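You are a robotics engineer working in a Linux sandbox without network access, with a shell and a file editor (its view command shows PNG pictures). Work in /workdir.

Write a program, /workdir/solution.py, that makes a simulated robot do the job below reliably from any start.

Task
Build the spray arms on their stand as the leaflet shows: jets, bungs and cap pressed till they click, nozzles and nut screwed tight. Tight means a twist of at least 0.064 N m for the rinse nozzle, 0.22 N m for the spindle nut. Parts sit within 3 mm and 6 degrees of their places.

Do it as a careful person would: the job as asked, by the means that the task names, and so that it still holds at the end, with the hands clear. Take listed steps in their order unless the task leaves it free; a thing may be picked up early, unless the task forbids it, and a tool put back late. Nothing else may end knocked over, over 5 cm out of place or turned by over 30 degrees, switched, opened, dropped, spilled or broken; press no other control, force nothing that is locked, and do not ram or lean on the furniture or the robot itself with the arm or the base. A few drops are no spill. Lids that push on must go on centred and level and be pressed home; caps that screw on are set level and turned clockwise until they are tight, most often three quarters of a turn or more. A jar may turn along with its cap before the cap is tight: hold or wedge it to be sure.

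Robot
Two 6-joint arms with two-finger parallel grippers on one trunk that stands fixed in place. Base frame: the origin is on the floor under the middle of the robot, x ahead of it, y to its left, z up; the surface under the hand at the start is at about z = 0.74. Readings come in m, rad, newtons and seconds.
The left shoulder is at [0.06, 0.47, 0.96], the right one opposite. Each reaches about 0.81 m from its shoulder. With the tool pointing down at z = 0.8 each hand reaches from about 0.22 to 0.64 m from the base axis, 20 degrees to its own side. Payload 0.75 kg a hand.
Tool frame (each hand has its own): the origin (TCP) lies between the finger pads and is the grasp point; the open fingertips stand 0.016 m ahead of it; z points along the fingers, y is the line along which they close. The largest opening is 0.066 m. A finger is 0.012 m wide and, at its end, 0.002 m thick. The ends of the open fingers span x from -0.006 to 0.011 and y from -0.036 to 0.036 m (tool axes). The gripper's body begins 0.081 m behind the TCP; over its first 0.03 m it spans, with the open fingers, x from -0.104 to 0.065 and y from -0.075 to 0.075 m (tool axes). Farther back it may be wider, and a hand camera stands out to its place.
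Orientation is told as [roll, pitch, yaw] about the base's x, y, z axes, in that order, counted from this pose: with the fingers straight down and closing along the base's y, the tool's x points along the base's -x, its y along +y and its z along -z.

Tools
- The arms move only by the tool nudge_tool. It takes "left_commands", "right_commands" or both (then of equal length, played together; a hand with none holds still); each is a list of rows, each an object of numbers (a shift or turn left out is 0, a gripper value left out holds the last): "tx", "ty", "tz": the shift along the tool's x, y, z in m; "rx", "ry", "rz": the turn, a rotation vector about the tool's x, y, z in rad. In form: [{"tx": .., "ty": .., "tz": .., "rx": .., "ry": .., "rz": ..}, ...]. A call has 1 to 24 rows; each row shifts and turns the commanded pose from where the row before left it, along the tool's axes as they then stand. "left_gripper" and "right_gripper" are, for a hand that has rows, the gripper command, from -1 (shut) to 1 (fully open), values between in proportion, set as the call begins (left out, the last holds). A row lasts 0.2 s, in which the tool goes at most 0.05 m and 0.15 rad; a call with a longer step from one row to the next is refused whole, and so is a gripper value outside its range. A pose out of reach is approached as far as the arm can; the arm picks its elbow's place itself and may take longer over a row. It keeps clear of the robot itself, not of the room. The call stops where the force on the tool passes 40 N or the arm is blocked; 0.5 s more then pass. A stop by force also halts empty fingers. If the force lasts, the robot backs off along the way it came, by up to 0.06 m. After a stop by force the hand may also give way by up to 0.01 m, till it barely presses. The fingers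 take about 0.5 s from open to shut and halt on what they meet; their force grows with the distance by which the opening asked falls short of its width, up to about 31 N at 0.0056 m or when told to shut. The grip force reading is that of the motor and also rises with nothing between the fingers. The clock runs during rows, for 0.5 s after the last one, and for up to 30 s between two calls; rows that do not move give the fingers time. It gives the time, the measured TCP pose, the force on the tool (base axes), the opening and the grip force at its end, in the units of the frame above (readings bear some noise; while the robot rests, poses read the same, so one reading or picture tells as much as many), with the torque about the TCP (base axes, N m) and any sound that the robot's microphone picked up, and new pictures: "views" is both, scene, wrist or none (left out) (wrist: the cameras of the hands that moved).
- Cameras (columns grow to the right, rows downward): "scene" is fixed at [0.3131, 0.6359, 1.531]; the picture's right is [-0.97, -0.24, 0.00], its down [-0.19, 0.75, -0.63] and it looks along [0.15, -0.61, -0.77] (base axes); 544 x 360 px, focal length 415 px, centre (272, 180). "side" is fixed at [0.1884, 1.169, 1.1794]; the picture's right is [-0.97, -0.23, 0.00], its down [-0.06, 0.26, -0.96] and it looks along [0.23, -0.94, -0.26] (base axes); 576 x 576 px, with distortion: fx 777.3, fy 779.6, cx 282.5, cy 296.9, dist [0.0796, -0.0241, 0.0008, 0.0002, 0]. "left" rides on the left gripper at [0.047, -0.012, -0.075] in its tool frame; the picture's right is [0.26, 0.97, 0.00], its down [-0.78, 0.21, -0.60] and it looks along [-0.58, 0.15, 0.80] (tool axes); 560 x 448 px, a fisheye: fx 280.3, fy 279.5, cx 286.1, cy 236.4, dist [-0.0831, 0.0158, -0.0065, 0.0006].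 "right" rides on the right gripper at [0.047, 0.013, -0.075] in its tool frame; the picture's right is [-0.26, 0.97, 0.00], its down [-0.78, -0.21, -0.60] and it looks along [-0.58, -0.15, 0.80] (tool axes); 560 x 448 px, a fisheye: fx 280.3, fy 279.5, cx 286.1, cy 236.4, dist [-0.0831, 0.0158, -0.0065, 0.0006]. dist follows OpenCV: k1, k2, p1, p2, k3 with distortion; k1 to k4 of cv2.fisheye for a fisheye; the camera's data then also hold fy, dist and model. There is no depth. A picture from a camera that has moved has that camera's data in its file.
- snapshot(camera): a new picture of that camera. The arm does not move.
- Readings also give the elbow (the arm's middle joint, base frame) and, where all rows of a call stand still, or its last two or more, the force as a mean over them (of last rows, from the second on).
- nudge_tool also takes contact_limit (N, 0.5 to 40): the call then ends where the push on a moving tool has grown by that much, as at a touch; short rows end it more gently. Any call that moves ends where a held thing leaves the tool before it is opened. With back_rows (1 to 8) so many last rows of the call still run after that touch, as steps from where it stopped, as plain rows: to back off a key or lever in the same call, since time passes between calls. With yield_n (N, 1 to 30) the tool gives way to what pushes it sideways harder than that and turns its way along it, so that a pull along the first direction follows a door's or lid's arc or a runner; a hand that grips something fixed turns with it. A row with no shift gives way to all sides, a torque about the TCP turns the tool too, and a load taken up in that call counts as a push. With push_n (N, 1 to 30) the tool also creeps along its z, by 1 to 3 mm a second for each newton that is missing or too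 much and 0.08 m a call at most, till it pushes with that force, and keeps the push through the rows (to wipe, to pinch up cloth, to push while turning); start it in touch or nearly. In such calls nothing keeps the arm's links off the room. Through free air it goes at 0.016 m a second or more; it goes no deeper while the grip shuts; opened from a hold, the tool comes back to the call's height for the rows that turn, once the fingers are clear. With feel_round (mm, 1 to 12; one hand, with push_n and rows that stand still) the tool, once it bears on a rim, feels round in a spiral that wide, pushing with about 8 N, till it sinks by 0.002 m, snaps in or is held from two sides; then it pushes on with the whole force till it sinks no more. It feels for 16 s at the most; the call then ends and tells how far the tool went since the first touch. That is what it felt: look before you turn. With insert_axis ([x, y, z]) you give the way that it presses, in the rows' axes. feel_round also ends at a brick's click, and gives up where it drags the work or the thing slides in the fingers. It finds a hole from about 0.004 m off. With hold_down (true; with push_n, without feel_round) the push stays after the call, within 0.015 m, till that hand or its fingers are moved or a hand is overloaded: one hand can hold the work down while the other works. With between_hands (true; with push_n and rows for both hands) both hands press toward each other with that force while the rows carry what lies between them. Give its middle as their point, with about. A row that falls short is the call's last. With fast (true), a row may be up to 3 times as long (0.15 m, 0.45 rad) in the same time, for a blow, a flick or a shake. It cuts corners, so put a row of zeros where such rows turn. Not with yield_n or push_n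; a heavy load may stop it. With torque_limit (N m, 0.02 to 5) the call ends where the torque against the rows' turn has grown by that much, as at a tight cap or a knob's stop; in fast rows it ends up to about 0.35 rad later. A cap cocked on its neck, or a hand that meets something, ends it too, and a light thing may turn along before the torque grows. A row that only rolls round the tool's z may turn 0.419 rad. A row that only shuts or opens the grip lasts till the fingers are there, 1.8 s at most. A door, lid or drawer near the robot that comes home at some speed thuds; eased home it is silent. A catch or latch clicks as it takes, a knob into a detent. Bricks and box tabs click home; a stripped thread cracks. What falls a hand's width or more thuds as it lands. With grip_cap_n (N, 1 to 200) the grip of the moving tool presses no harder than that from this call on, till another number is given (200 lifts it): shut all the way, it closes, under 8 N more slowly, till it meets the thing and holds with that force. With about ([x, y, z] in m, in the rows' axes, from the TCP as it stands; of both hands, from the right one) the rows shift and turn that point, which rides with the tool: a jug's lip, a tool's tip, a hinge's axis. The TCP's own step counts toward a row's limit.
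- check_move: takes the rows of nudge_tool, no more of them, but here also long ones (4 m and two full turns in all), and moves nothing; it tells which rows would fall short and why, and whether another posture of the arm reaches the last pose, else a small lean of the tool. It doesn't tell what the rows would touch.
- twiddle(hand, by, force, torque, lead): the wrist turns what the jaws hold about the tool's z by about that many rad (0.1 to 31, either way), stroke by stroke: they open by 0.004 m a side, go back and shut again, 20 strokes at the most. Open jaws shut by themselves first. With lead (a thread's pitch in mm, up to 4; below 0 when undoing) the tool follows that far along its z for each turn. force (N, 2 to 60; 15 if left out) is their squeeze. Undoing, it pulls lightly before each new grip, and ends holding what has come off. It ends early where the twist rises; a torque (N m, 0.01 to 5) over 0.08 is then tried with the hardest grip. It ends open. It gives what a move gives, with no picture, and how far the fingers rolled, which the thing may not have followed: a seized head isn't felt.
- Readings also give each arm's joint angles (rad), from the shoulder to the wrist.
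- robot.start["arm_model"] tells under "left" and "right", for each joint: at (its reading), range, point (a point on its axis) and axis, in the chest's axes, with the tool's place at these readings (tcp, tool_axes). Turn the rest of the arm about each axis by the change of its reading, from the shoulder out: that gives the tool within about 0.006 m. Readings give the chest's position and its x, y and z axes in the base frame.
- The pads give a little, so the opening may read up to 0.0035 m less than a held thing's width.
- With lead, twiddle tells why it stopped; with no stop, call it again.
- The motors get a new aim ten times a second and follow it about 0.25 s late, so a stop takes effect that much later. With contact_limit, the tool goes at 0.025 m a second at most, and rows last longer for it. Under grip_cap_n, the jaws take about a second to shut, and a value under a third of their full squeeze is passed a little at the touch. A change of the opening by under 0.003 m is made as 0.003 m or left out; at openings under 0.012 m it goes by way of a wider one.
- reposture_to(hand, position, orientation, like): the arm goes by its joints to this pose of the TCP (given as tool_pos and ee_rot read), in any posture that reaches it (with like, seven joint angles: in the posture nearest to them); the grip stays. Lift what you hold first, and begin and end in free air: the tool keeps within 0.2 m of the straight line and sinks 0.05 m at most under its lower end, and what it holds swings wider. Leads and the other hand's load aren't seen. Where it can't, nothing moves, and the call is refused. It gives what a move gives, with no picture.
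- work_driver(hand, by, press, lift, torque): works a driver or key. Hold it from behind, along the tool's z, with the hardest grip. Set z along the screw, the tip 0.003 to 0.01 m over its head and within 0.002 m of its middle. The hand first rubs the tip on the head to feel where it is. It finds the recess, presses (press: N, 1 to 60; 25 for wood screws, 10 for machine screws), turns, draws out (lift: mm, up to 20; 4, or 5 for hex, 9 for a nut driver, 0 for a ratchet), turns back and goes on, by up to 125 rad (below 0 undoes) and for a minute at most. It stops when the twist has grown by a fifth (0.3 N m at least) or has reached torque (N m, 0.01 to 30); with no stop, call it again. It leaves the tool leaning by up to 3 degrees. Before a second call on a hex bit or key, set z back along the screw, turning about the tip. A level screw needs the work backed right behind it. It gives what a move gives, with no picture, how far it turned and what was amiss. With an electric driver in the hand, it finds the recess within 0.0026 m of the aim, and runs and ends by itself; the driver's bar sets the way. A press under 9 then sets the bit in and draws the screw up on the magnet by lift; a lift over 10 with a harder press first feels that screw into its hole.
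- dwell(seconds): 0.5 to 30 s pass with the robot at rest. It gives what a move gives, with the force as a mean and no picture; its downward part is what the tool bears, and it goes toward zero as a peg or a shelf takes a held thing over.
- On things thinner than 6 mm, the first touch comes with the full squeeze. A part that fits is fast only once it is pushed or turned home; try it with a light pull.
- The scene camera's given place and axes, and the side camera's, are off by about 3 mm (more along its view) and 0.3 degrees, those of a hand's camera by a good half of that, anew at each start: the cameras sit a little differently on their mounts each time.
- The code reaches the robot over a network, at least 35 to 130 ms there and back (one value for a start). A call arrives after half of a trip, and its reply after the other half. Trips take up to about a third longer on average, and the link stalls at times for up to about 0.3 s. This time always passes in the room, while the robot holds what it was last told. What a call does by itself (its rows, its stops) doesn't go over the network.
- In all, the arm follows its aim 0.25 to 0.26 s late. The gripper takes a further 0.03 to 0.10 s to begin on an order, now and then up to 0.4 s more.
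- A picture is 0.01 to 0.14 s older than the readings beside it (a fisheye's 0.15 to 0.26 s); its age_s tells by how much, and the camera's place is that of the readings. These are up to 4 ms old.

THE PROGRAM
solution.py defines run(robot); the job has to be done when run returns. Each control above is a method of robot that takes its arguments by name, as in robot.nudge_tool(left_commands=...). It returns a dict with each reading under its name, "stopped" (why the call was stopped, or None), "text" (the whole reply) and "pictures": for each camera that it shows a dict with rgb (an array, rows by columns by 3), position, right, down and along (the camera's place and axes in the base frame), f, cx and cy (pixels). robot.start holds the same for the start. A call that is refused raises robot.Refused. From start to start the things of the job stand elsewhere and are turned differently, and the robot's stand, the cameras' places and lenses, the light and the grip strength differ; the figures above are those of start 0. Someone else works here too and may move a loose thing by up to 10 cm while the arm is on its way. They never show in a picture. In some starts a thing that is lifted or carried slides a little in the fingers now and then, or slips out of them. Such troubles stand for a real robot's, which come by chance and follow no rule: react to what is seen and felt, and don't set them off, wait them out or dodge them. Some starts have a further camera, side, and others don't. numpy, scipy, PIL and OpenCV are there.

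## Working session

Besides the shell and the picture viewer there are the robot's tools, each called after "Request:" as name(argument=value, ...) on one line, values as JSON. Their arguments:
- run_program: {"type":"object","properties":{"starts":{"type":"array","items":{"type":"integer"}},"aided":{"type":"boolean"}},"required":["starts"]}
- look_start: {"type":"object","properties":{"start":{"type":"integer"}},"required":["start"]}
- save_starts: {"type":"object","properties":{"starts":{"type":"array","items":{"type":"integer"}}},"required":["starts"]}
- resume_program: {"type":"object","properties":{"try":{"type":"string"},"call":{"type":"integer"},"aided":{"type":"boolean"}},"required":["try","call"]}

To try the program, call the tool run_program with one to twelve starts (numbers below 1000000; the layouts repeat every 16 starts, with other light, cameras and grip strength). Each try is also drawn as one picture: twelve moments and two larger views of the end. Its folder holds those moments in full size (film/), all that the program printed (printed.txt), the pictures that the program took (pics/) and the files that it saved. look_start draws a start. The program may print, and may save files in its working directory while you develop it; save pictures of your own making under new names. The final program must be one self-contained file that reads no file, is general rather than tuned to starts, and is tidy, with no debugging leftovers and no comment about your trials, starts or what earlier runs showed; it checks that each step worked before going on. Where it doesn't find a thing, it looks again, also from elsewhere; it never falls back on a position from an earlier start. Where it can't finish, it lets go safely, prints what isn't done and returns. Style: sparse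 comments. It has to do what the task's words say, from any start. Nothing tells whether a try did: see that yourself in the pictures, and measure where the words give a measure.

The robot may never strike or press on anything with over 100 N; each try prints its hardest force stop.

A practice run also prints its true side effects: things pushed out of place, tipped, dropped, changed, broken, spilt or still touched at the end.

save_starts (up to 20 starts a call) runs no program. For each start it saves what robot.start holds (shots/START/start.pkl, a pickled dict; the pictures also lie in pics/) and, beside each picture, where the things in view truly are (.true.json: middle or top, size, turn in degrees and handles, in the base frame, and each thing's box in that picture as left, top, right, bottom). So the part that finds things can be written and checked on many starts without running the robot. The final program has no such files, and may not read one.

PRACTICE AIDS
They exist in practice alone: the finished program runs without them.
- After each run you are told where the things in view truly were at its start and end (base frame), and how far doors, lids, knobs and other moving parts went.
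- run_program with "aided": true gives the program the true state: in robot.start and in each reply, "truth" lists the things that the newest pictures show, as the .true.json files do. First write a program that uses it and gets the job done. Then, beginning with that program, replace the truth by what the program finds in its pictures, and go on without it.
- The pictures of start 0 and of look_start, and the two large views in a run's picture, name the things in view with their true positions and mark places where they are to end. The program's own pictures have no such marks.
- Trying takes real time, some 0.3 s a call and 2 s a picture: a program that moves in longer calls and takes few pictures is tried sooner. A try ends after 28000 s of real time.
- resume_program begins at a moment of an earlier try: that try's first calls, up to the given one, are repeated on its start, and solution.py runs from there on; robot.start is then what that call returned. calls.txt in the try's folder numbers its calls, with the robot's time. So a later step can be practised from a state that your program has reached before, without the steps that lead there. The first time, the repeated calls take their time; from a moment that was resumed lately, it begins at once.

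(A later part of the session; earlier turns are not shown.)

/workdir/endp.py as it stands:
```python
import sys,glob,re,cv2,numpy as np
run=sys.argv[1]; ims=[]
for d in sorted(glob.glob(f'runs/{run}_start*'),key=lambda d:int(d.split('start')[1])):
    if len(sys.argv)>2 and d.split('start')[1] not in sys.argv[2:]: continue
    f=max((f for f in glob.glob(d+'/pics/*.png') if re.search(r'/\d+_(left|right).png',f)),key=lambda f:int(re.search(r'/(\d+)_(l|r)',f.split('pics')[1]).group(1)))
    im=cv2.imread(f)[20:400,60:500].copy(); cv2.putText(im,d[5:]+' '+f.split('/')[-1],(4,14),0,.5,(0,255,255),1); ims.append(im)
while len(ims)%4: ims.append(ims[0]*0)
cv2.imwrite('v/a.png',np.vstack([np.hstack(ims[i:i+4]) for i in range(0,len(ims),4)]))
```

Request:
run_program(starts=[135,136,137,139,140,143,145,148,151,152,153,155], aided=false)

```text
start 135: the program ran to its end; ended at 1582 s after 751 calls; force stops 0; side effects: none; picture: runs/043_start135/film.png
truly, at the start (base frame, m): spindle stand middle [0.472, -0.025, 0.801], turned -85.0 degrees; wide wash arm middle [0.44, 0.282, 0.753], turned 0.0 degrees; narrow rinse arm middle [0.44, -0.387, 0.751], turned 0.0 degrees; bearing ring middle [0.44, -0.268, 0.755], turned 90.0 degrees; bearing ring middle [0.44, -0.322, 0.755], turned 90.0 degrees; spacer sleeve middle [0.5, -0.214, 0.75], turned 0.0 degrees; wash jet middle [0.365, 0.215, 0.756], turned 90.0 degrees; wash jet middle [0.365, 0.17, 0.756], turned 90.0 degrees; wash jet middle [0.48, 0.344, 0.747], turned 98.0 degrees; wash jet middle [0.415, 0.17, 0.756], turned 90.0 degrees; wash jet middle [0.465, 0.215, 0.756], turned 90.0 degrees; wash jet middle [0.465, 0.17, 0.756], turned 90.0 degrees; end bung middle [0.52, 0.215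, 0.756], turned 90.0 degrees; end bung middle [0.63, 0.093, 0.75], turned 41.0 degrees; rinse nozzle middle [0.315, -0.297, 0.754], turned 128.0 degrees; rinse nozzle middle [0.406, -0.197, 0.75], turned -8.0 degrees
truly, at the end (base frame, m): spindle stand middle [0.395, -0.005, 0.801], turned -93.0 degrees; wide wash arm middle [0.394, -0.005, 0.781], turned -93.0 degrees; narrow rinse arm middle [0.395, -0.005, 0.817], turned -3.0 degrees; bearing ring middle [0.395, -0.006, 0.768], turned 139.0 degrees; bearing ring middle [0.395, -0.006, 0.828], turned 174.0 degrees; spacer sleeve middle [0.395, -0.005, 0.8], turned 49.0 degrees; wash jet middle [0.399, 0.099, 0.793], turned 18.0 degrees; wash jet middle [0.398, 0.067, 0.793], turned 9.0 degrees; wash jet middle [0.389, -0.109, 0.793], turned 163.0 degrees; wash jet middle [0.392, -0.045, 0.793], turned 77.0 degrees; wash jet middle [0.396, 0.035, 0.793], turned 23.0 degrees; wash jet middle [0.391, -0.077, 0.793], turned 98.0 degrees; end bung middle [0.401, 0.131, 0.792], turned 6.0 degrees; end bung middle [0.388, -0.141, 0.792], turned -1.0 degrees; rinse nozzle middle [0.513, -0.012, 0.827], turned -4.0 degrees; rinse nozzle middle [0.337, -0.002, 0.827], turned 59.0 degrees
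the right arm fell short: stopped in row 5 (right hand): the arm was blocked; the commanded pose is now the measured one
something is in the right hand's way
The spray arms are built.

start 136: the program ran to its end; ended at 1557 s after 679 calls; force stops 0; side effects: none; picture: runs/043_start136/film.png
truly, at the start (base frame, m): spindle stand middle [0.504, 0.077, 0.801], turned 6.0 degrees; wide wash arm middle [0.49, 0.382, 0.753], turned 0.0 degrees; narrow rinse arm middle [0.49, -0.287, 0.751], turned 0.0 degrees; bearing ring middle [0.491, -0.168, 0.755], turned 91.0 degrees; bearing ring middle [0.49, -0.222, 0.755], turned 90.0 degrees; spacer sleeve middle [0.492, -0.098, 0.75], turned 133.0 degrees; wash jet middle [0.434, 0.324, 0.751], turned 3.0 degrees; wash jet middle [0.415, 0.27, 0.756], turned 90.0 degrees; wash jet middle [0.534, 0.326, 0.751], turned 114.0 degrees; wash jet middle [0.465, 0.27, 0.756], turned 90.0 degrees; wash jet middle [0.532, 0.45, 0.75], turned 87.0 degrees; wash jet middle [0.515, 0.27, 0.756], turned 90.0 degrees; end bung middle [0.57, 0.315, 0.756], turned 90.0 degrees; end bung middle [0.57, 0.27, 0.756], turned 90.0 degrees; rinse nozzle middle [0.39, -0.247, 0.754], turned 106.0 degrees; rinse nozzle middle [0.38, -0.191, 0.753], turned 21.0 degrees
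truly, at the end (base frame, m): spindle stand middle [0.408, 0.042, 0.801], turned 19.0 degrees; wide wash arm middle [0.408, 0.042, 0.781], turned 19.0 degrees; narrow rinse arm middle [0.408, 0.042, 0.817], turned -71.0 degrees; bearing ring middle [0.408, 0.041, 0.828], turned 130.0 degrees; bearing ring middle [0.408, 0.041, 0.768], turned 121.0 degrees; spacer sleeve middle [0.409, 0.041, 0.8], turned 112.0 degrees; wash jet middle [0.506, 0.076, 0.793], turned 71.0 degrees; wash jet middle [0.309, 0.008, 0.793], turned 0.0 degrees; wash jet middle [0.446, 0.055, 0.793], turned -6.0 degrees; wash jet middle [0.37, 0.029, 0.793], turned -12.0 degrees; wash jet middle [0.476, 0.065, 0.793], turned 93.0 degrees; wash jet middle [0.34, 0.018, 0.793], turned -12.0 degrees; end bung middle [0.279, -0.003, 0.792], turned 118.0 degrees; end bung middle [0.536, 0.086, 0.792], turned 66.0 degrees; rinse nozzle middle [0.427, -0.013, 0.827], turned 174.0 degrees; rinse nozzle middle [0.389, 0.097, 0.827], turned 9.0 degrees
The spray arms are built.

start 137: the program ran to its end; ended at 1538 s after 671 calls; force stops 0; side effects: none; picture: runs/043_start137/film.png
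truly, at the start (base frame, m): spindle stand middle [0.493, -0.006, 0.801], turned 9.0 degrees; wide wash arm middle [0.44, 0.332, 0.753], turned 0.0 degrees; narrow rinse arm middle [0.434, -0.34, 0.751], turned -1.0 degrees; bearing ring middle [0.435, -0.221, 0.755], turned 89.0 degrees; bearing ring middle [0.435, -0.275, 0.755], turned 89.0 degrees; spacer sleeve middle [0.504, -0.165, 0.75], turned -171.0 degrees; wash jet middle [0.467, 0.394, 0.747], turned 14.0 degrees; wash jet middle [0.365, 0.22, 0.756], turned 90.0 degrees; wash jet middle [0.415, 0.265, 0.756], turned 90.0 degrees; wash jet middle [0.415, 0.22, 0.756], turned 90.0 degrees; wash jet middle [0.463, 0.292, 0.751], turned 8.0 degrees; wash jet middle [0.465, 0.22, 0.756], turned 90.0 degrees; end bung middle [0.52, 0.265, 0.756], turned 90.0 degrees; end bung middle [0.527, 0.193, 0.754], turned -164.0 degrees; rinse nozzle middle [0.401, -0.42, 0.75], turned 157.0 degrees; rinse nozzle middle [0.395, -0.161, 0.75], turned -148.0 degrees
truly, at the end (base frame, m): spindle stand middle [0.394, 0.003, 0.801], turned 1.0 degrees; wide wash arm middle [0.394, 0.003, 0.781], turned -179.0 degrees; narrow rinse arm middle [0.394, 0.003, 0.817], turned 91.0 degrees; bearing ring middle [0.394, 0.003, 0.768], turned 120.0 degrees; bearing ring middle [0.394, 0.003, 0.828], turned 121.0 degrees; spacer sleeve middle [0.394, 0.003, 0.8], turned -128.0 degrees; wash jet middle [0.466, 0.004, 0.793], turned 69.0 degrees; wash jet middle [0.322, 0.001, 0.793], turned 2.0 degrees; wash jet middle [0.354, 0.002, 0.793], turned -17.0 degrees; wash jet middle [0.434, 0.004, 0.793], turned -79.0 degrees; wash jet middle [0.498, 0.005, 0.793], turned 47.0 degrees; wash jet middle [0.29, 0.001, 0.793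], turned 141.0 degrees; end bung middle [0.258, 0.0, 0.792], turned 134.0 degrees; end bung middle [0.53, 0.005, 0.792], turned -113.0 degrees; rinse nozzle middle [0.392, 0.121, 0.827], turned -37.0 degrees; rinse nozzle middle [0.394, -0.055, 0.827], turned -106.0 degrees
something is in the left hand's way
something is in the left hand's way
The spray arms are built.

start 139: the program ran to its end; ended at 1540 s after 714 calls; force stops 0; side effects: none; picture: runs/043_start139/film.png
truly, at the start (base frame, m): spindle stand middle [0.502, -0.026, 0.801], turned -87.0 degrees; wide wash arm middle [0.447, 0.284, 0.753], turned 4.0 degrees; narrow rinse arm middle [0.44, -0.387, 0.751], turned 0.0 degrees; bearing ring middle [0.44, -0.268, 0.755], turned 90.0 degrees; bearing ring middle [0.44, -0.322, 0.755], turned 90.0 degrees; spacer sleeve middle [0.49, -0.274, 0.754], turned 140.0 degrees; wash jet middle [0.34, 0.218, 0.751], turned -70.0 degrees; wash jet middle [0.381, 0.167, 0.756], turned 94.0 degrees; wash jet middle [0.449, 0.21, 0.751], turned -28.0 degrees; wash jet middle [0.431, 0.171, 0.756], turned 94.0 degrees; wash jet middle [0.437, 0.366, 0.747], turned 15.0 degrees; wash jet middle [0.48, 0.174, 0.756], turned 94.0 degrees; end bung middle [0.509, 0.23, 0.754], turned 4.0 degrees; end bung middle [0.529, 0.108, 0.751], turned 172.0 degrees; rinse nozzle middle [0.5, -0.199, 0.75], turned -44.0 degrees; rinse nozzle middle [0.351, -0.25, 0.754], turned -87.0 degrees
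truly, at the end (base frame, m): spindle stand middle [0.376, -0.022, 0.801], turned -99.0 degrees; wide wash arm middle [0.377, -0.021, 0.781], turned -99.0 degrees; narrow rinse arm middle [0.377, -0.022, 0.817], turned -10.0 degrees; bearing ring middle [0.376, -0.022, 0.768], turned 142.0 degrees; bearing ring middle [0.376, -0.022, 0.828], turned -179.0 degrees; spacer sleeve middle [0.376, -0.022, 0.8], turned -108.0 degrees; wash jet middle [0.365, -0.093, 0.793], turned -150.0 degrees; wash jet middle [0.388, 0.05, 0.793], turned 35.0 degrees; wash jet middle [0.36, -0.124, 0.793], turned 50.0 degrees; wash jet middle [0.393, 0.081, 0.793], turned 24.0 degrees; wash jet middle [0.37, -0.061, 0.793], turned -1.0 degrees; wash jet middle [0.383, 0.018, 0.793], turned 36.0 degrees; end bung middle [0.398, 0.113, 0.792], turned -105.0 degrees; end bung middle [0.355, -0.156, 0.792], turned -162.0 degrees; rinse nozzle middle [0.319, -0.012, 0.827], turned -83.0 degrees; rinse nozzle middle [0.26, -0.002, 0.827], turned -167.0 degrees
The spray arms are built.

start 140: the program ran to its end; ended at 1614 s after 758 calls; force stops 0; side effects: none; picture: runs/043_start140/film.png
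truly, at the start (base frame, m): spindle stand middle [0.543, -0.031, 0.801], turned -90.0 degrees; wide wash arm middle [0.49, 0.282, 0.753], turned 0.0 degrees; narrow rinse arm middle [0.485, -0.395, 0.751], turned 2.0 degrees; bearing ring middle [0.481, -0.276, 0.755], turned 92.0 degrees; bearing ring middle [0.483, -0.33, 0.755], turned 92.0 degrees; spacer sleeve middle [0.545, -0.185, 0.75], turned -85.0 degrees; wash jet middle [0.44, 0.342, 0.747], turned 41.0 degrees; wash jet middle [0.415, 0.17, 0.756], turned 90.0 degrees; wash jet middle [0.445, 0.206, 0.751], turned -97.0 degrees; wash jet middle [0.465, 0.17, 0.756], turned 90.0 degrees; wash jet middle [0.528, 0.244, 0.751], turned -5.0 degrees; wash jet middle [0.515, 0.17, 0.756], turned 90.0 degrees; end bung middle [0.581, 0.246, 0.755], turned 159.0 degrees; end bung middle [0.572, 0.116, 0.75], turned -17.0 degrees; rinse nozzle middle [0.475, -0.195, 0.75], turned -157.0 degrees; rinse nozzle middle [0.532, -0.245, 0.754], turned -121.0 degrees
truly, at the end (base frame, m): spindle stand middle [0.401, -0.004, 0.801], turned -99.0 degrees; wide wash arm middle [0.401, -0.004, 0.781], turned -99.0 degrees; narrow rinse arm middle [0.402, -0.004, 0.817], turned -10.0 degrees; bearing ring middle [0.401, -0.005, 0.768], turned 134.0 degrees; bearing ring middle [0.401, -0.005, 0.828], turned 132.0 degrees; spacer sleeve middle [0.401, -0.005, 0.8], turned 19.0 degrees; wash jet middle [0.384, -0.107, 0.793], turned 149.0 degrees; wash jet middle [0.413, 0.067, 0.793], turned 40.0 degrees; wash jet middle [0.389, -0.075, 0.793], turned 170.0 degrees; wash jet middle [0.418, 0.099, 0.793], turned 1.0 degrees; wash jet middle [0.407, 0.036, 0.793], turned 48.0 degrees; wash jet middle [0.394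, -0.043, 0.793], turned 26.0 degrees; end bung middle [0.379, -0.138, 0.792], turned 87.0 degrees; end bung middle [0.423, 0.13, 0.792], turned -56.0 degrees; rinse nozzle middle [0.459, -0.014, 0.827], turned 166.0 degrees; rinse nozzle middle [0.518, -0.024, 0.827], turned -170.0 degrees
the jet is not in the fingers as it should be
The spray arms are built.

start 143: the program ran to its end; ended at 1714 s after 752 calls; force stops 0; side effects: none; picture: runs/043_start143/film.png
truly, at the start (base frame, m): spindle stand middle [0.611, -0.086, 0.801], turned -93.0 degrees; wide wash arm middle [0.541, 0.223, 0.753], turned 4.0 degrees; narrow rinse arm middle [0.54, -0.437, 0.751], turned 0.0 degrees; bearing ring middle [0.54, -0.318, 0.755], turned 90.0 degrees; bearing ring middle [0.54, -0.372, 0.755], turned 90.0 degrees; spacer sleeve middle [0.6, -0.318, 0.754], turned 90.0 degrees; wash jet middle [0.557, 0.187, 0.751], turned 14.0 degrees; wash jet middle [0.473, 0.107, 0.756], turned 94.0 degrees; wash jet middle [0.617, 0.179, 0.751], turned 115.0 degrees; wash jet middle [0.523, 0.11, 0.756], turned 94.0 degrees; wash jet middle [0.519, 0.304, 0.747], turned 167.0 degrees; wash jet middle [0.573, 0.113, 0.756], turned 94.0 degrees; end bung middle [0.612, 0.303, 0.751], turned -175.0 degrees; end bung middle [0.628, 0.098, 0.755], turned 59.0 degrees; rinse nozzle middle [0.422, -0.336, 0.754], turned -124.0 degrees; rinse nozzle middle [0.538, -0.251, 0.75], turned 33.0 degrees
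truly, at the end (base frame, m): spindle stand middle [0.43, -0.067, 0.801], turned -97.0 degrees; wide wash arm middle [0.431, -0.066, 0.781], turned -96.0 degrees; narrow rinse arm middle [0.43, -0.067, 0.817], turned -7.0 degrees; bearing ring middle [0.43, -0.067, 0.828], turned 104.0 degrees; bearing ring middle [0.43, -0.067, 0.768], turned 154.0 degrees; spacer sleeve middle [0.43, -0.067, 0.8], turned 53.0 degrees; wash jet middle [0.423, -0.138, 0.793], turned -113.0 degrees; wash jet middle [0.442, 0.037, 0.793], turned 59.0 degrees; wash jet middle [0.419, -0.17, 0.793], turned 23.0 degrees; wash jet middle [0.439, 0.005, 0.793], turned 152.0 degrees; wash jet middle [0.426, -0.106, 0.793], turned -24.0 degrees; wash jet middle [0.435, -0.026, 0.793], turned 46.0 degrees; end bung middle [0.416, -0.201, 0.792], turned 12.0 degrees; end bung middle [0.446, 0.069, 0.792], turned 95.0 degrees; rinse nozzle middle [0.313, -0.052, 0.827], turned -11.0 degrees; rinse nozzle middle [0.488, -0.074, 0.827], turned -23.0 degrees
something is in the left hand's way
The spray arms are built.

start 145: the program ran to its end; ended at 1764 s after 869 calls; force stops 0; side effects: none; picture: runs/043_start145/film.png
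truly, at the start (base frame, m): spindle stand middle [0.57, 0.019, 0.801], turned -111.0 degrees; wide wash arm middle [0.54, 0.332, 0.753], turned 0.0 degrees; narrow rinse arm middle [0.54, -0.337, 0.751], turned 0.0 degrees; bearing ring middle [0.54, -0.218, 0.755], turned 90.0 degrees; bearing ring middle [0.54, -0.272, 0.755], turned 90.0 degrees; spacer sleeve middle [0.422, -0.248, 0.754], turned -5.0 degrees; wash jet middle [0.465, 0.265, 0.756], turned 90.0 degrees; wash jet middle [0.465, 0.22, 0.756], turned 90.0 degrees; wash jet middle [0.503, 0.432, 0.747], turned -124.0 degrees; wash jet middle [0.515, 0.22, 0.756], turned 90.0 degrees; wash jet middle [0.565, 0.294, 0.751], turned -54.0 degrees; wash jet middle [0.565, 0.22, 0.756], turned 90.0 degrees; end bung middle [0.62, 0.265, 0.756], turned 90.0 degrees; end bung middle [0.62, 0.22, 0.756], turned 90.0 degrees; rinse nozzle middle [0.442, -0.193, 0.754], turned -158.0 degrees; rinse nozzle middle [0.507, -0.391, 0.75], turned 80.0 degrees
truly, at the end (base frame, m): spindle stand middle [0.429, 0.01, 0.801], turned -96.0 degrees; wide wash arm middle [0.43, 0.01, 0.781], turned -96.0 degrees; narrow rinse arm middle [0.43, 0.01, 0.817], turned 173.0 degrees; bearing ring middle [0.429, 0.009, 0.828], turned 23.0 degrees; bearing ring middle [0.429, 0.009, 0.768], turned 123.0 degrees; spacer sleeve middle [0.429, 0.01, 0.8], turned -86.0 degrees; wash jet middle [0.441, 0.113, 0.793], turned 2.0 degrees; wash jet middle [0.437, 0.081, 0.793], turned 142.0 degrees; wash jet middle [0.422, -0.062, 0.793], turned 140.0 degrees; wash jet middle [0.434, 0.049, 0.793], turned 143.0 degrees; wash jet middle [0.418, -0.094, 0.793], turned 126.0 degrees; wash jet middle [0.425, -0.03, 0.793],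 turned 14.0 degrees; end bung middle [0.444, 0.145, 0.792], turned 155.0 degrees; end bung middle [0.415, -0.126, 0.792], turned 13.0 degrees; rinse nozzle middle [0.312, 0.024, 0.827], turned -94.0 degrees; rinse nozzle middle [0.547, -0.004, 0.827], turned 53.0 degrees
something is in the left hand's way
the spacer is not in the fingers as it should be
The spray arms are built.

start 148: the program ran to its end; ended at 1542 s after 690 calls; force stops 0; side effects: none; picture: runs/043_start148/film.png
truly, at the start (base frame, m): spindle stand middle [0.48, -0.089, 0.801], turned 34.0 degrees; wide wash arm middle [0.442, 0.245, 0.753], turned 0.0 degrees; narrow rinse arm middle [0.44, -0.437, 0.751], turned 0.0 degrees; bearing ring middle [0.44, -0.318, 0.755], turned 90.0 degrees; bearing ring middle [0.44, -0.372, 0.755], turned 90.0 degrees; spacer sleeve middle [0.5, -0.318, 0.754], turned 90.0 degrees; wash jet middle [0.44, 0.194, 0.751], turned 95.0 degrees; wash jet middle [0.367, 0.133, 0.756], turned 90.0 degrees; wash jet middle [0.336, 0.2, 0.751], turned 53.0 degrees; wash jet middle [0.417, 0.133, 0.756], turned 90.0 degrees; wash jet middle [0.491, 0.19, 0.751], turned 137.0 degrees; wash jet middle [0.467, 0.133, 0.756], turned 90.0 degrees; end bung middle [0.416, 0.282, 0.754], turned -81.0 degrees; end bung middle [0.522, 0.133, 0.756], turned 90.0 degrees; rinse nozzle middle [0.395, -0.336, 0.754], turned 169.0 degrees; rinse nozzle middle [0.368, -0.264, 0.75], turned 175.0 degrees
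truly, at the end (base frame, m): spindle stand middle [0.384, -0.041, 0.801], turned 7.0 degrees; wide wash arm middle [0.384, -0.041, 0.781], turned 8.0 degrees; narrow rinse arm middle [0.384, -0.04, 0.817], turned 97.0 degrees; bearing ring middle [0.384, -0.041, 0.768], turned 127.0 degrees; bearing ring middle [0.383, -0.041, 0.828], turned 129.0 degrees; spacer sleeve middle [0.384, -0.04, 0.8], turned -154.0 degrees; wash jet middle [0.456, -0.031, 0.793], turned 96.0 degrees; wash jet middle [0.281, -0.054, 0.793], turned 179.0 degrees; wash jet middle [0.487, -0.027, 0.793], turned 115.0 degrees; wash jet middle [0.345, -0.046, 0.793], turned 149.0 degrees; wash jet middle [0.424, -0.035, 0.793], turned -23.0 degrees; wash jet middle [0.313, -0.05, 0.793], turned -13.0 degrees; end bung middle [0.25, -0.058, 0.792], turned -72.0 degrees; end bung middle [0.519, -0.023, 0.792], turned 149.0 degrees; rinse nozzle middle [0.391, -0.098, 0.827], turned 176.0 degrees; rinse nozzle middle [0.377, 0.017, 0.827], turned -147.0 degrees
something is in the left hand's way
the left arm fell short: out of reach
The spray arms are built.

start 151: the program ran to its end; ended at 1460 s after 712 calls; force stops 0; side effects: none; picture: runs/043_start151/film.png
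truly, at the start (base frame, m): spindle stand middle [0.472, -0.025, 0.801], turned -85.0 degrees; wide wash arm middle [0.44, 0.282, 0.753], turned 0.0 degrees; narrow rinse arm middle [0.44, -0.387, 0.751], turned 0.0 degrees; bearing ring middle [0.44, -0.268, 0.755], turned 90.0 degrees; bearing ring middle [0.44, -0.322, 0.755], turned 90.0 degrees; spacer sleeve middle [0.5, -0.215, 0.75], turned 0.0 degrees; wash jet middle [0.365, 0.215, 0.756], turned 90.0 degrees; wash jet middle [0.365, 0.17, 0.756], turned 90.0 degrees; wash jet middle [0.48, 0.344, 0.747], turned 98.0 degrees; wash jet middle [0.415, 0.17, 0.756], turned 90.0 degrees; wash jet middle [0.465, 0.215, 0.756], turned 90.0 degrees; wash jet middle [0.465, 0.17, 0.756], turned 90.0 degrees; end bung middle [0.52, 0.215, 0.756], turned 90.0 degrees; end bung middle [0.63, 0.092, 0.75], turned 41.0 degrees; rinse nozzle middle [0.315, -0.297, 0.754], turned 128.0 degrees; rinse nozzle middle [0.406, -0.197, 0.75], turned -8.0 degrees
truly, at the end (base frame, m): spindle stand middle [0.395, -0.005, 0.801], turned -94.0 degrees; wide wash arm middle [0.395, -0.005, 0.781], turned -94.0 degrees; narrow rinse arm middle [0.395, -0.005, 0.817], turned -4.0 degrees; bearing ring middle [0.395, -0.006, 0.768], turned 137.0 degrees; bearing ring middle [0.394, -0.005, 0.828], turned 175.0 degrees; spacer sleeve middle [0.394, -0.005, 0.8], turned 48.0 degrees; wash jet middle [0.399, 0.067, 0.793], turned 7.0 degrees; wash jet middle [0.397, 0.035, 0.793], turned 45.0 degrees; wash jet middle [0.388, -0.108, 0.793], turned -169.0 degrees; wash jet middle [0.392, -0.044, 0.793], turned 76.0 degrees; wash jet middle [0.401, 0.099, 0.793], turned 16.0 degrees; wash jet middle [0.39, -0.076, 0.793],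 turned 96.0 degrees; end bung middle [0.404, 0.131, 0.792], turned 6.0 degrees; end bung middle [0.386, -0.14, 0.792], turned -2.0 degrees; rinse nozzle middle [0.512, -0.012, 0.827], turned 5.0 degrees; rinse nozzle middle [0.337, -0.001, 0.827], turned -31.0 degrees
The spray arms are built.

start 152: the program ran to its end; ended at 1634 s after 676 calls; force stops 0; side effects: none; picture: runs/043_start152/film.png
truly, at the start (base frame, m): spindle stand middle [0.504, 0.077, 0.801], turned 6.0 degrees; wide wash arm middle [0.49, 0.382, 0.753], turned 0.0 degrees; narrow rinse arm middle [0.49, -0.287, 0.751], turned 0.0 degrees; bearing ring middle [0.491, -0.168, 0.755], turned 91.0 degrees; bearing ring middle [0.49, -0.222, 0.755], turned 90.0 degrees; spacer sleeve middle [0.492, -0.098, 0.75], turned 133.0 degrees; wash jet middle [0.434, 0.324, 0.751], turned 3.0 degrees; wash jet middle [0.415, 0.27, 0.756], turned 90.0 degrees; wash jet middle [0.534, 0.326, 0.751], turned 114.0 degrees; wash jet middle [0.465, 0.27, 0.756], turned 90.0 degrees; wash jet middle [0.532, 0.45, 0.75], turned 87.0 degrees; wash jet middle [0.515, 0.27, 0.756], turned 90.0 degrees; end bung middle [0.57, 0.315, 0.756], turned 90.0 degrees; end bung middle [0.57, 0.27, 0.756], turned 90.0 degrees; rinse nozzle middle [0.39, -0.247, 0.754], turned 106.0 degrees; rinse nozzle middle [0.38, -0.191, 0.753], turned 21.0 degrees
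truly, at the end (base frame, m): spindle stand middle [0.397, 0.037, 0.801], turned 13.0 degrees; wide wash arm middle [0.397, 0.037, 0.781], turned 13.0 degrees; narrow rinse arm middle [0.397, 0.037, 0.817], turned -78.0 degrees; bearing ring middle [0.396, 0.036, 0.828], turned 123.0 degrees; bearing ring middle [0.397, 0.036, 0.768], turned 123.0 degrees; spacer sleeve middle [0.397, 0.036, 0.8], turned 117.0 degrees; wash jet middle [0.468, 0.053, 0.793], turned 64.0 degrees; wash jet middle [0.296, 0.014, 0.793], turned 13.0 degrees; wash jet middle [0.436, 0.046, 0.793], turned 147.0 degrees; wash jet middle [0.358, 0.028, 0.793], turned -18.0 degrees; wash jet middle [0.499, 0.06, 0.793], turned 109.0 degrees; wash jet middle [0.327, 0.021, 0.793], turned -10.0 degrees; end bung middle [0.265, 0.007, 0.792], turned 115.0 degrees; end bung middle [0.53, 0.067, 0.792], turned -84.0 degrees; rinse nozzle middle [0.422, -0.079, 0.827], turned 178.0 degrees; rinse nozzle middle [0.372, 0.152, 0.827], turned -128.0 degrees
The spray arms are built.

start 153: the program ran to its end; ended at 1656 s after 709 calls; force stops 0; side effects: none; picture: runs/043_start153/film.png
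truly, at the start (base frame, m): spindle stand middle [0.493, -0.007, 0.801], turned 9.0 degrees; wide wash arm middle [0.44, 0.332, 0.753], turned 0.0 degrees; narrow rinse arm middle [0.434, -0.34, 0.751], turned -1.0 degrees; bearing ring middle [0.435, -0.221, 0.755], turned 89.0 degrees; bearing ring middle [0.435, -0.275, 0.755], turned 89.0 degrees; spacer sleeve middle [0.504, -0.165, 0.75], turned -171.0 degrees; wash jet middle [0.467, 0.394, 0.747], turned 14.0 degrees; wash jet middle [0.365, 0.22, 0.756], turned 90.0 degrees; wash jet middle [0.415, 0.265, 0.756], turned 90.0 degrees; wash jet middle [0.415, 0.22, 0.756], turned 90.0 degrees; wash jet middle [0.463, 0.292, 0.751], turned 8.0 degrees; wash jet middle [0.465, 0.22, 0.756], turned 90.0 degrees; end bung middle [0.52, 0.265, 0.756], turned 90.0 degrees; end bung middle [0.527, 0.193, 0.754], turned -164.0 degrees; rinse nozzle middle [0.401, -0.421, 0.75], turned 157.0 degrees; rinse nozzle middle [0.395, -0.161, 0.75], turned -148.0 degrees
truly, at the end (base frame, m): spindle stand middle [0.39, 0.005, 0.801], turned 1.0 degrees; wide wash arm middle [0.39, 0.005, 0.781], turned 1.0 degrees; narrow rinse arm middle [0.389, 0.005, 0.817], turned 91.0 degrees; bearing ring middle [0.39, 0.005, 0.768], turned 119.0 degrees; bearing ring middle [0.389, 0.005, 0.828], turned 122.0 degrees; spacer sleeve middle [0.39, 0.005, 0.8], turned -127.0 degrees; wash jet middle [0.494, 0.007, 0.793], turned 27.0 degrees; wash jet middle [0.318, 0.003, 0.793], turned 129.0 degrees; wash jet middle [0.286, 0.002, 0.793], turned 140.0 degrees; wash jet middle [0.35, 0.004, 0.793], turned 121.0 degrees; wash jet middle [0.462, 0.006, 0.793], turned 48.0 degrees; wash jet middle [0.43, 0.005, 0.793], turned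 129.0 degrees; end bung middle [0.254, 0.002, 0.792], turned 132.0 degrees; end bung middle [0.526, 0.007, 0.792], turned -133.0 degrees; rinse nozzle middle [0.387, 0.123, 0.827], turned -79.0 degrees; rinse nozzle middle [0.39, -0.053, 0.827], turned -107.0 degrees
something is in the left hand's way
The spray arms are built.

start 155: the program ran to its end; ended at 1558 s after 705 calls; force stops 0; side effects: none; picture: runs/043_start155/film.png
truly, at the start (base frame, m): spindle stand middle [0.502, -0.026, 0.801], turned -87.0 degrees; wide wash arm middle [0.447, 0.284, 0.753], turned 4.0 degrees; narrow rinse arm middle [0.44, -0.387, 0.751], turned 0.0 degrees; bearing ring middle [0.44, -0.268, 0.755], turned 90.0 degrees; bearing ring middle [0.44, -0.322, 0.755], turned 90.0 degrees; spacer sleeve middle [0.49, -0.274, 0.754], turned 140.0 degrees; wash jet middle [0.34, 0.218, 0.751], turned -70.0 degrees; wash jet middle [0.381, 0.167, 0.756], turned 94.0 degrees; wash jet middle [0.449, 0.21, 0.751], turned -28.0 degrees; wash jet middle [0.431, 0.171, 0.756], turned 94.0 degrees; wash jet middle [0.437, 0.366, 0.747], turned 15.0 degrees; wash jet middle [0.48, 0.174, 0.756], turned 94.0 degrees; end bung middle [0.509, 0.23, 0.754], turned 4.0 degrees; end bung middle [0.529, 0.108, 0.751], turned 172.0 degrees; rinse nozzle middle [0.5, -0.199, 0.75], turned -44.0 degrees; rinse nozzle middle [0.351, -0.25, 0.754], turned -87.0 degrees
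truly, at the end (base frame, m): spindle stand middle [0.375, -0.022, 0.801], turned -99.0 degrees; wide wash arm middle [0.374, -0.021, 0.781], turned -99.0 degrees; narrow rinse arm middle [0.375, -0.022, 0.817], turned -10.0 degrees; bearing ring middle [0.375, -0.022, 0.768], turned 141.0 degrees; bearing ring middle [0.375, -0.021, 0.828], turned -177.0 degrees; spacer sleeve middle [0.375, -0.022, 0.8], turned -108.0 degrees; wash jet middle [0.363, -0.092, 0.793], turned -144.0 degrees; wash jet middle [0.386, 0.05, 0.793], turned 24.0 degrees; wash jet middle [0.358, -0.124, 0.793], turned 176.0 degrees; wash jet middle [0.381, 0.018, 0.793], turned 35.0 degrees; wash jet middle [0.368, -0.061, 0.793], turned -1.0 degrees; wash jet middle [0.391, 0.081, 0.793], turned 20.0 degrees; end bung middle [0.396, 0.113, 0.792], turned -95.0 degrees; end bung middle [0.353, -0.155, 0.792], turned -172.0 degrees; rinse nozzle middle [0.492, -0.041, 0.827], turned -64.0 degrees; rinse nozzle middle [0.259, -0.002, 0.827], turned -167.0 degrees
The spray arms are built.
```

```bash
cd /workdir && cmp solution.py old/v10_solution.py && echo same && python3 -m py_compile solution.py && wc solution.py && python3 endp.py 043 && ls -la v/a.png
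```

```text
same
  2217  14702 110533 solution.py
-rw-r--r-- 1 agent agent 3031527 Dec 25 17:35 v/a.png
```

View /workdir/v/a.png

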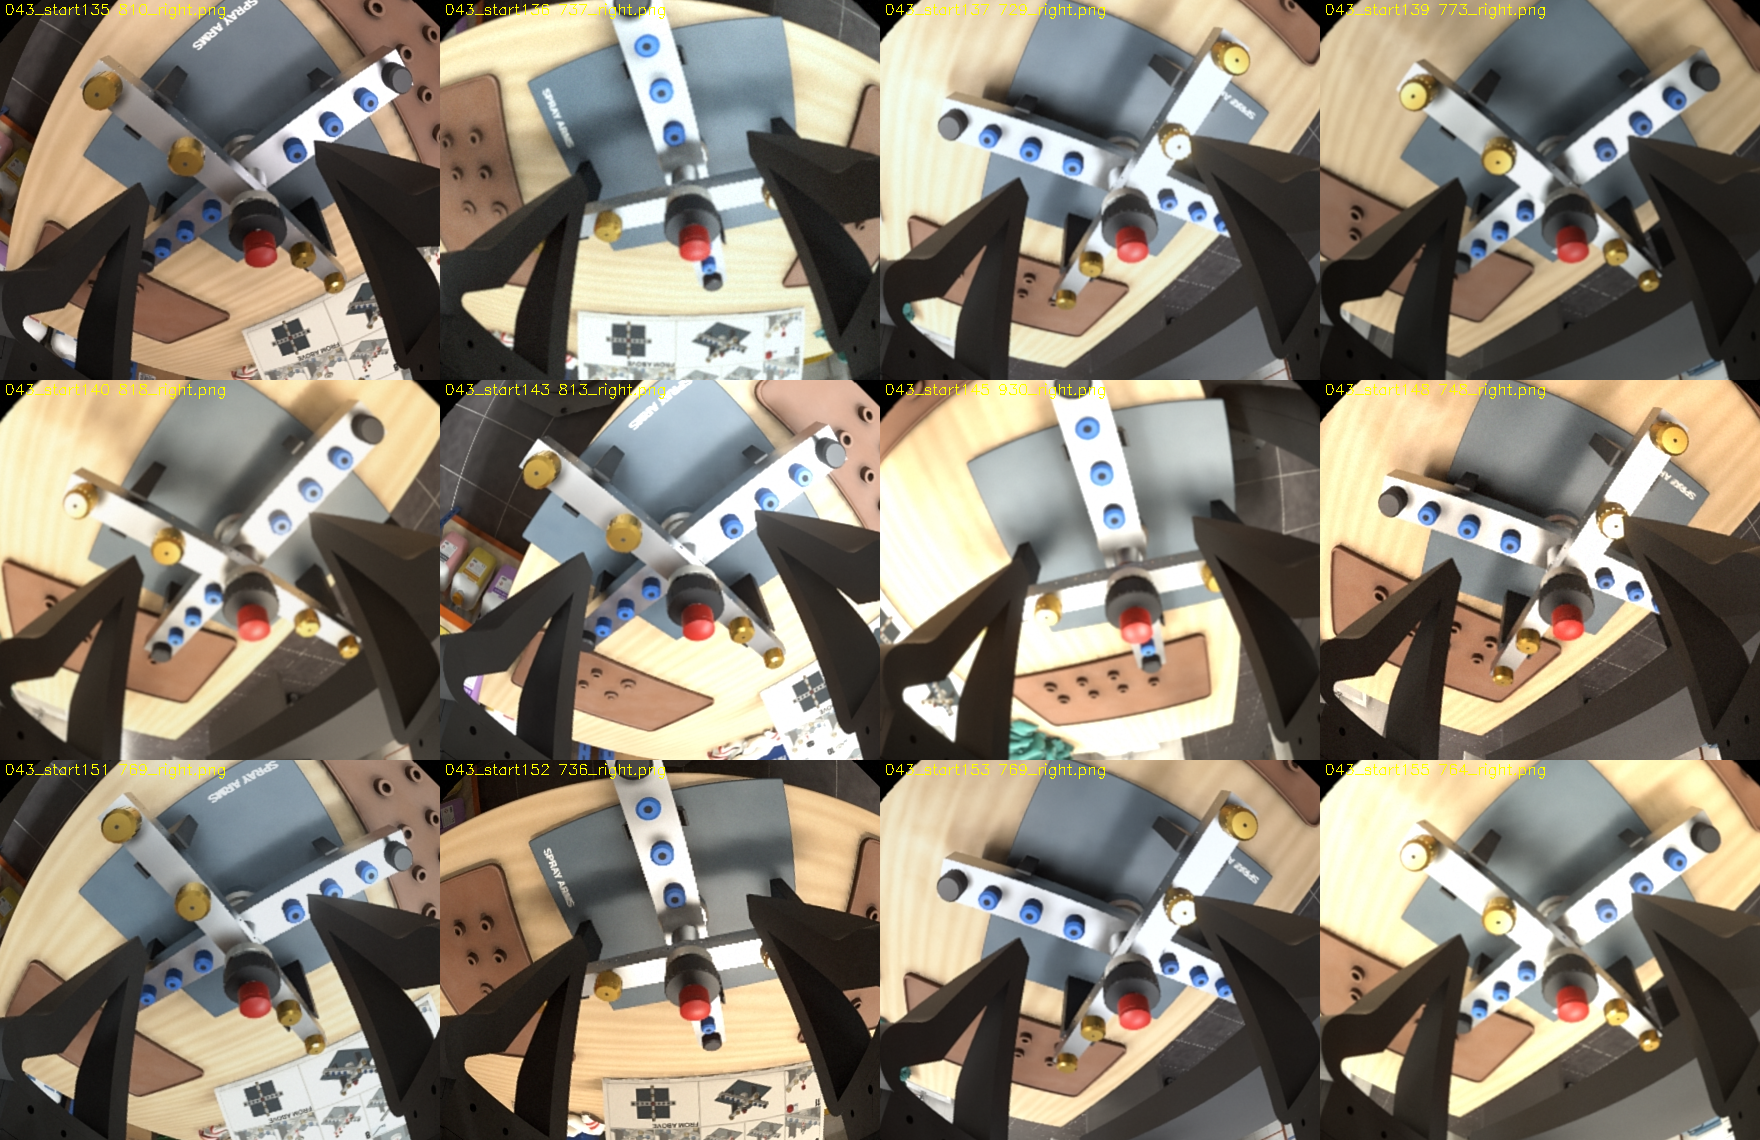

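```bash
cd /workdir && grep -n "#" solution.py | head -80; grep -nE "open\(|pickle|truth|np\.load|imwrite|\.save\(|DEBUG|debug" solution.py | head
```

```text
1100:            # it mirrors what is round it, so its rims tell more than its colour
1130:        # a push far beyond the cradle tips the bar
1499:            # a jet that is taken by its ends is apt to squirt out
1504:        # a part may be laid down a little aslant
1643:            # the stand trails its handle
1976:                # a bung topples if it is let go before it has clicked
2085:                # what the fingers fail to find again and again isn't there
2142:            # a bung clicks in a little aslant, till it is pressed on its top
```

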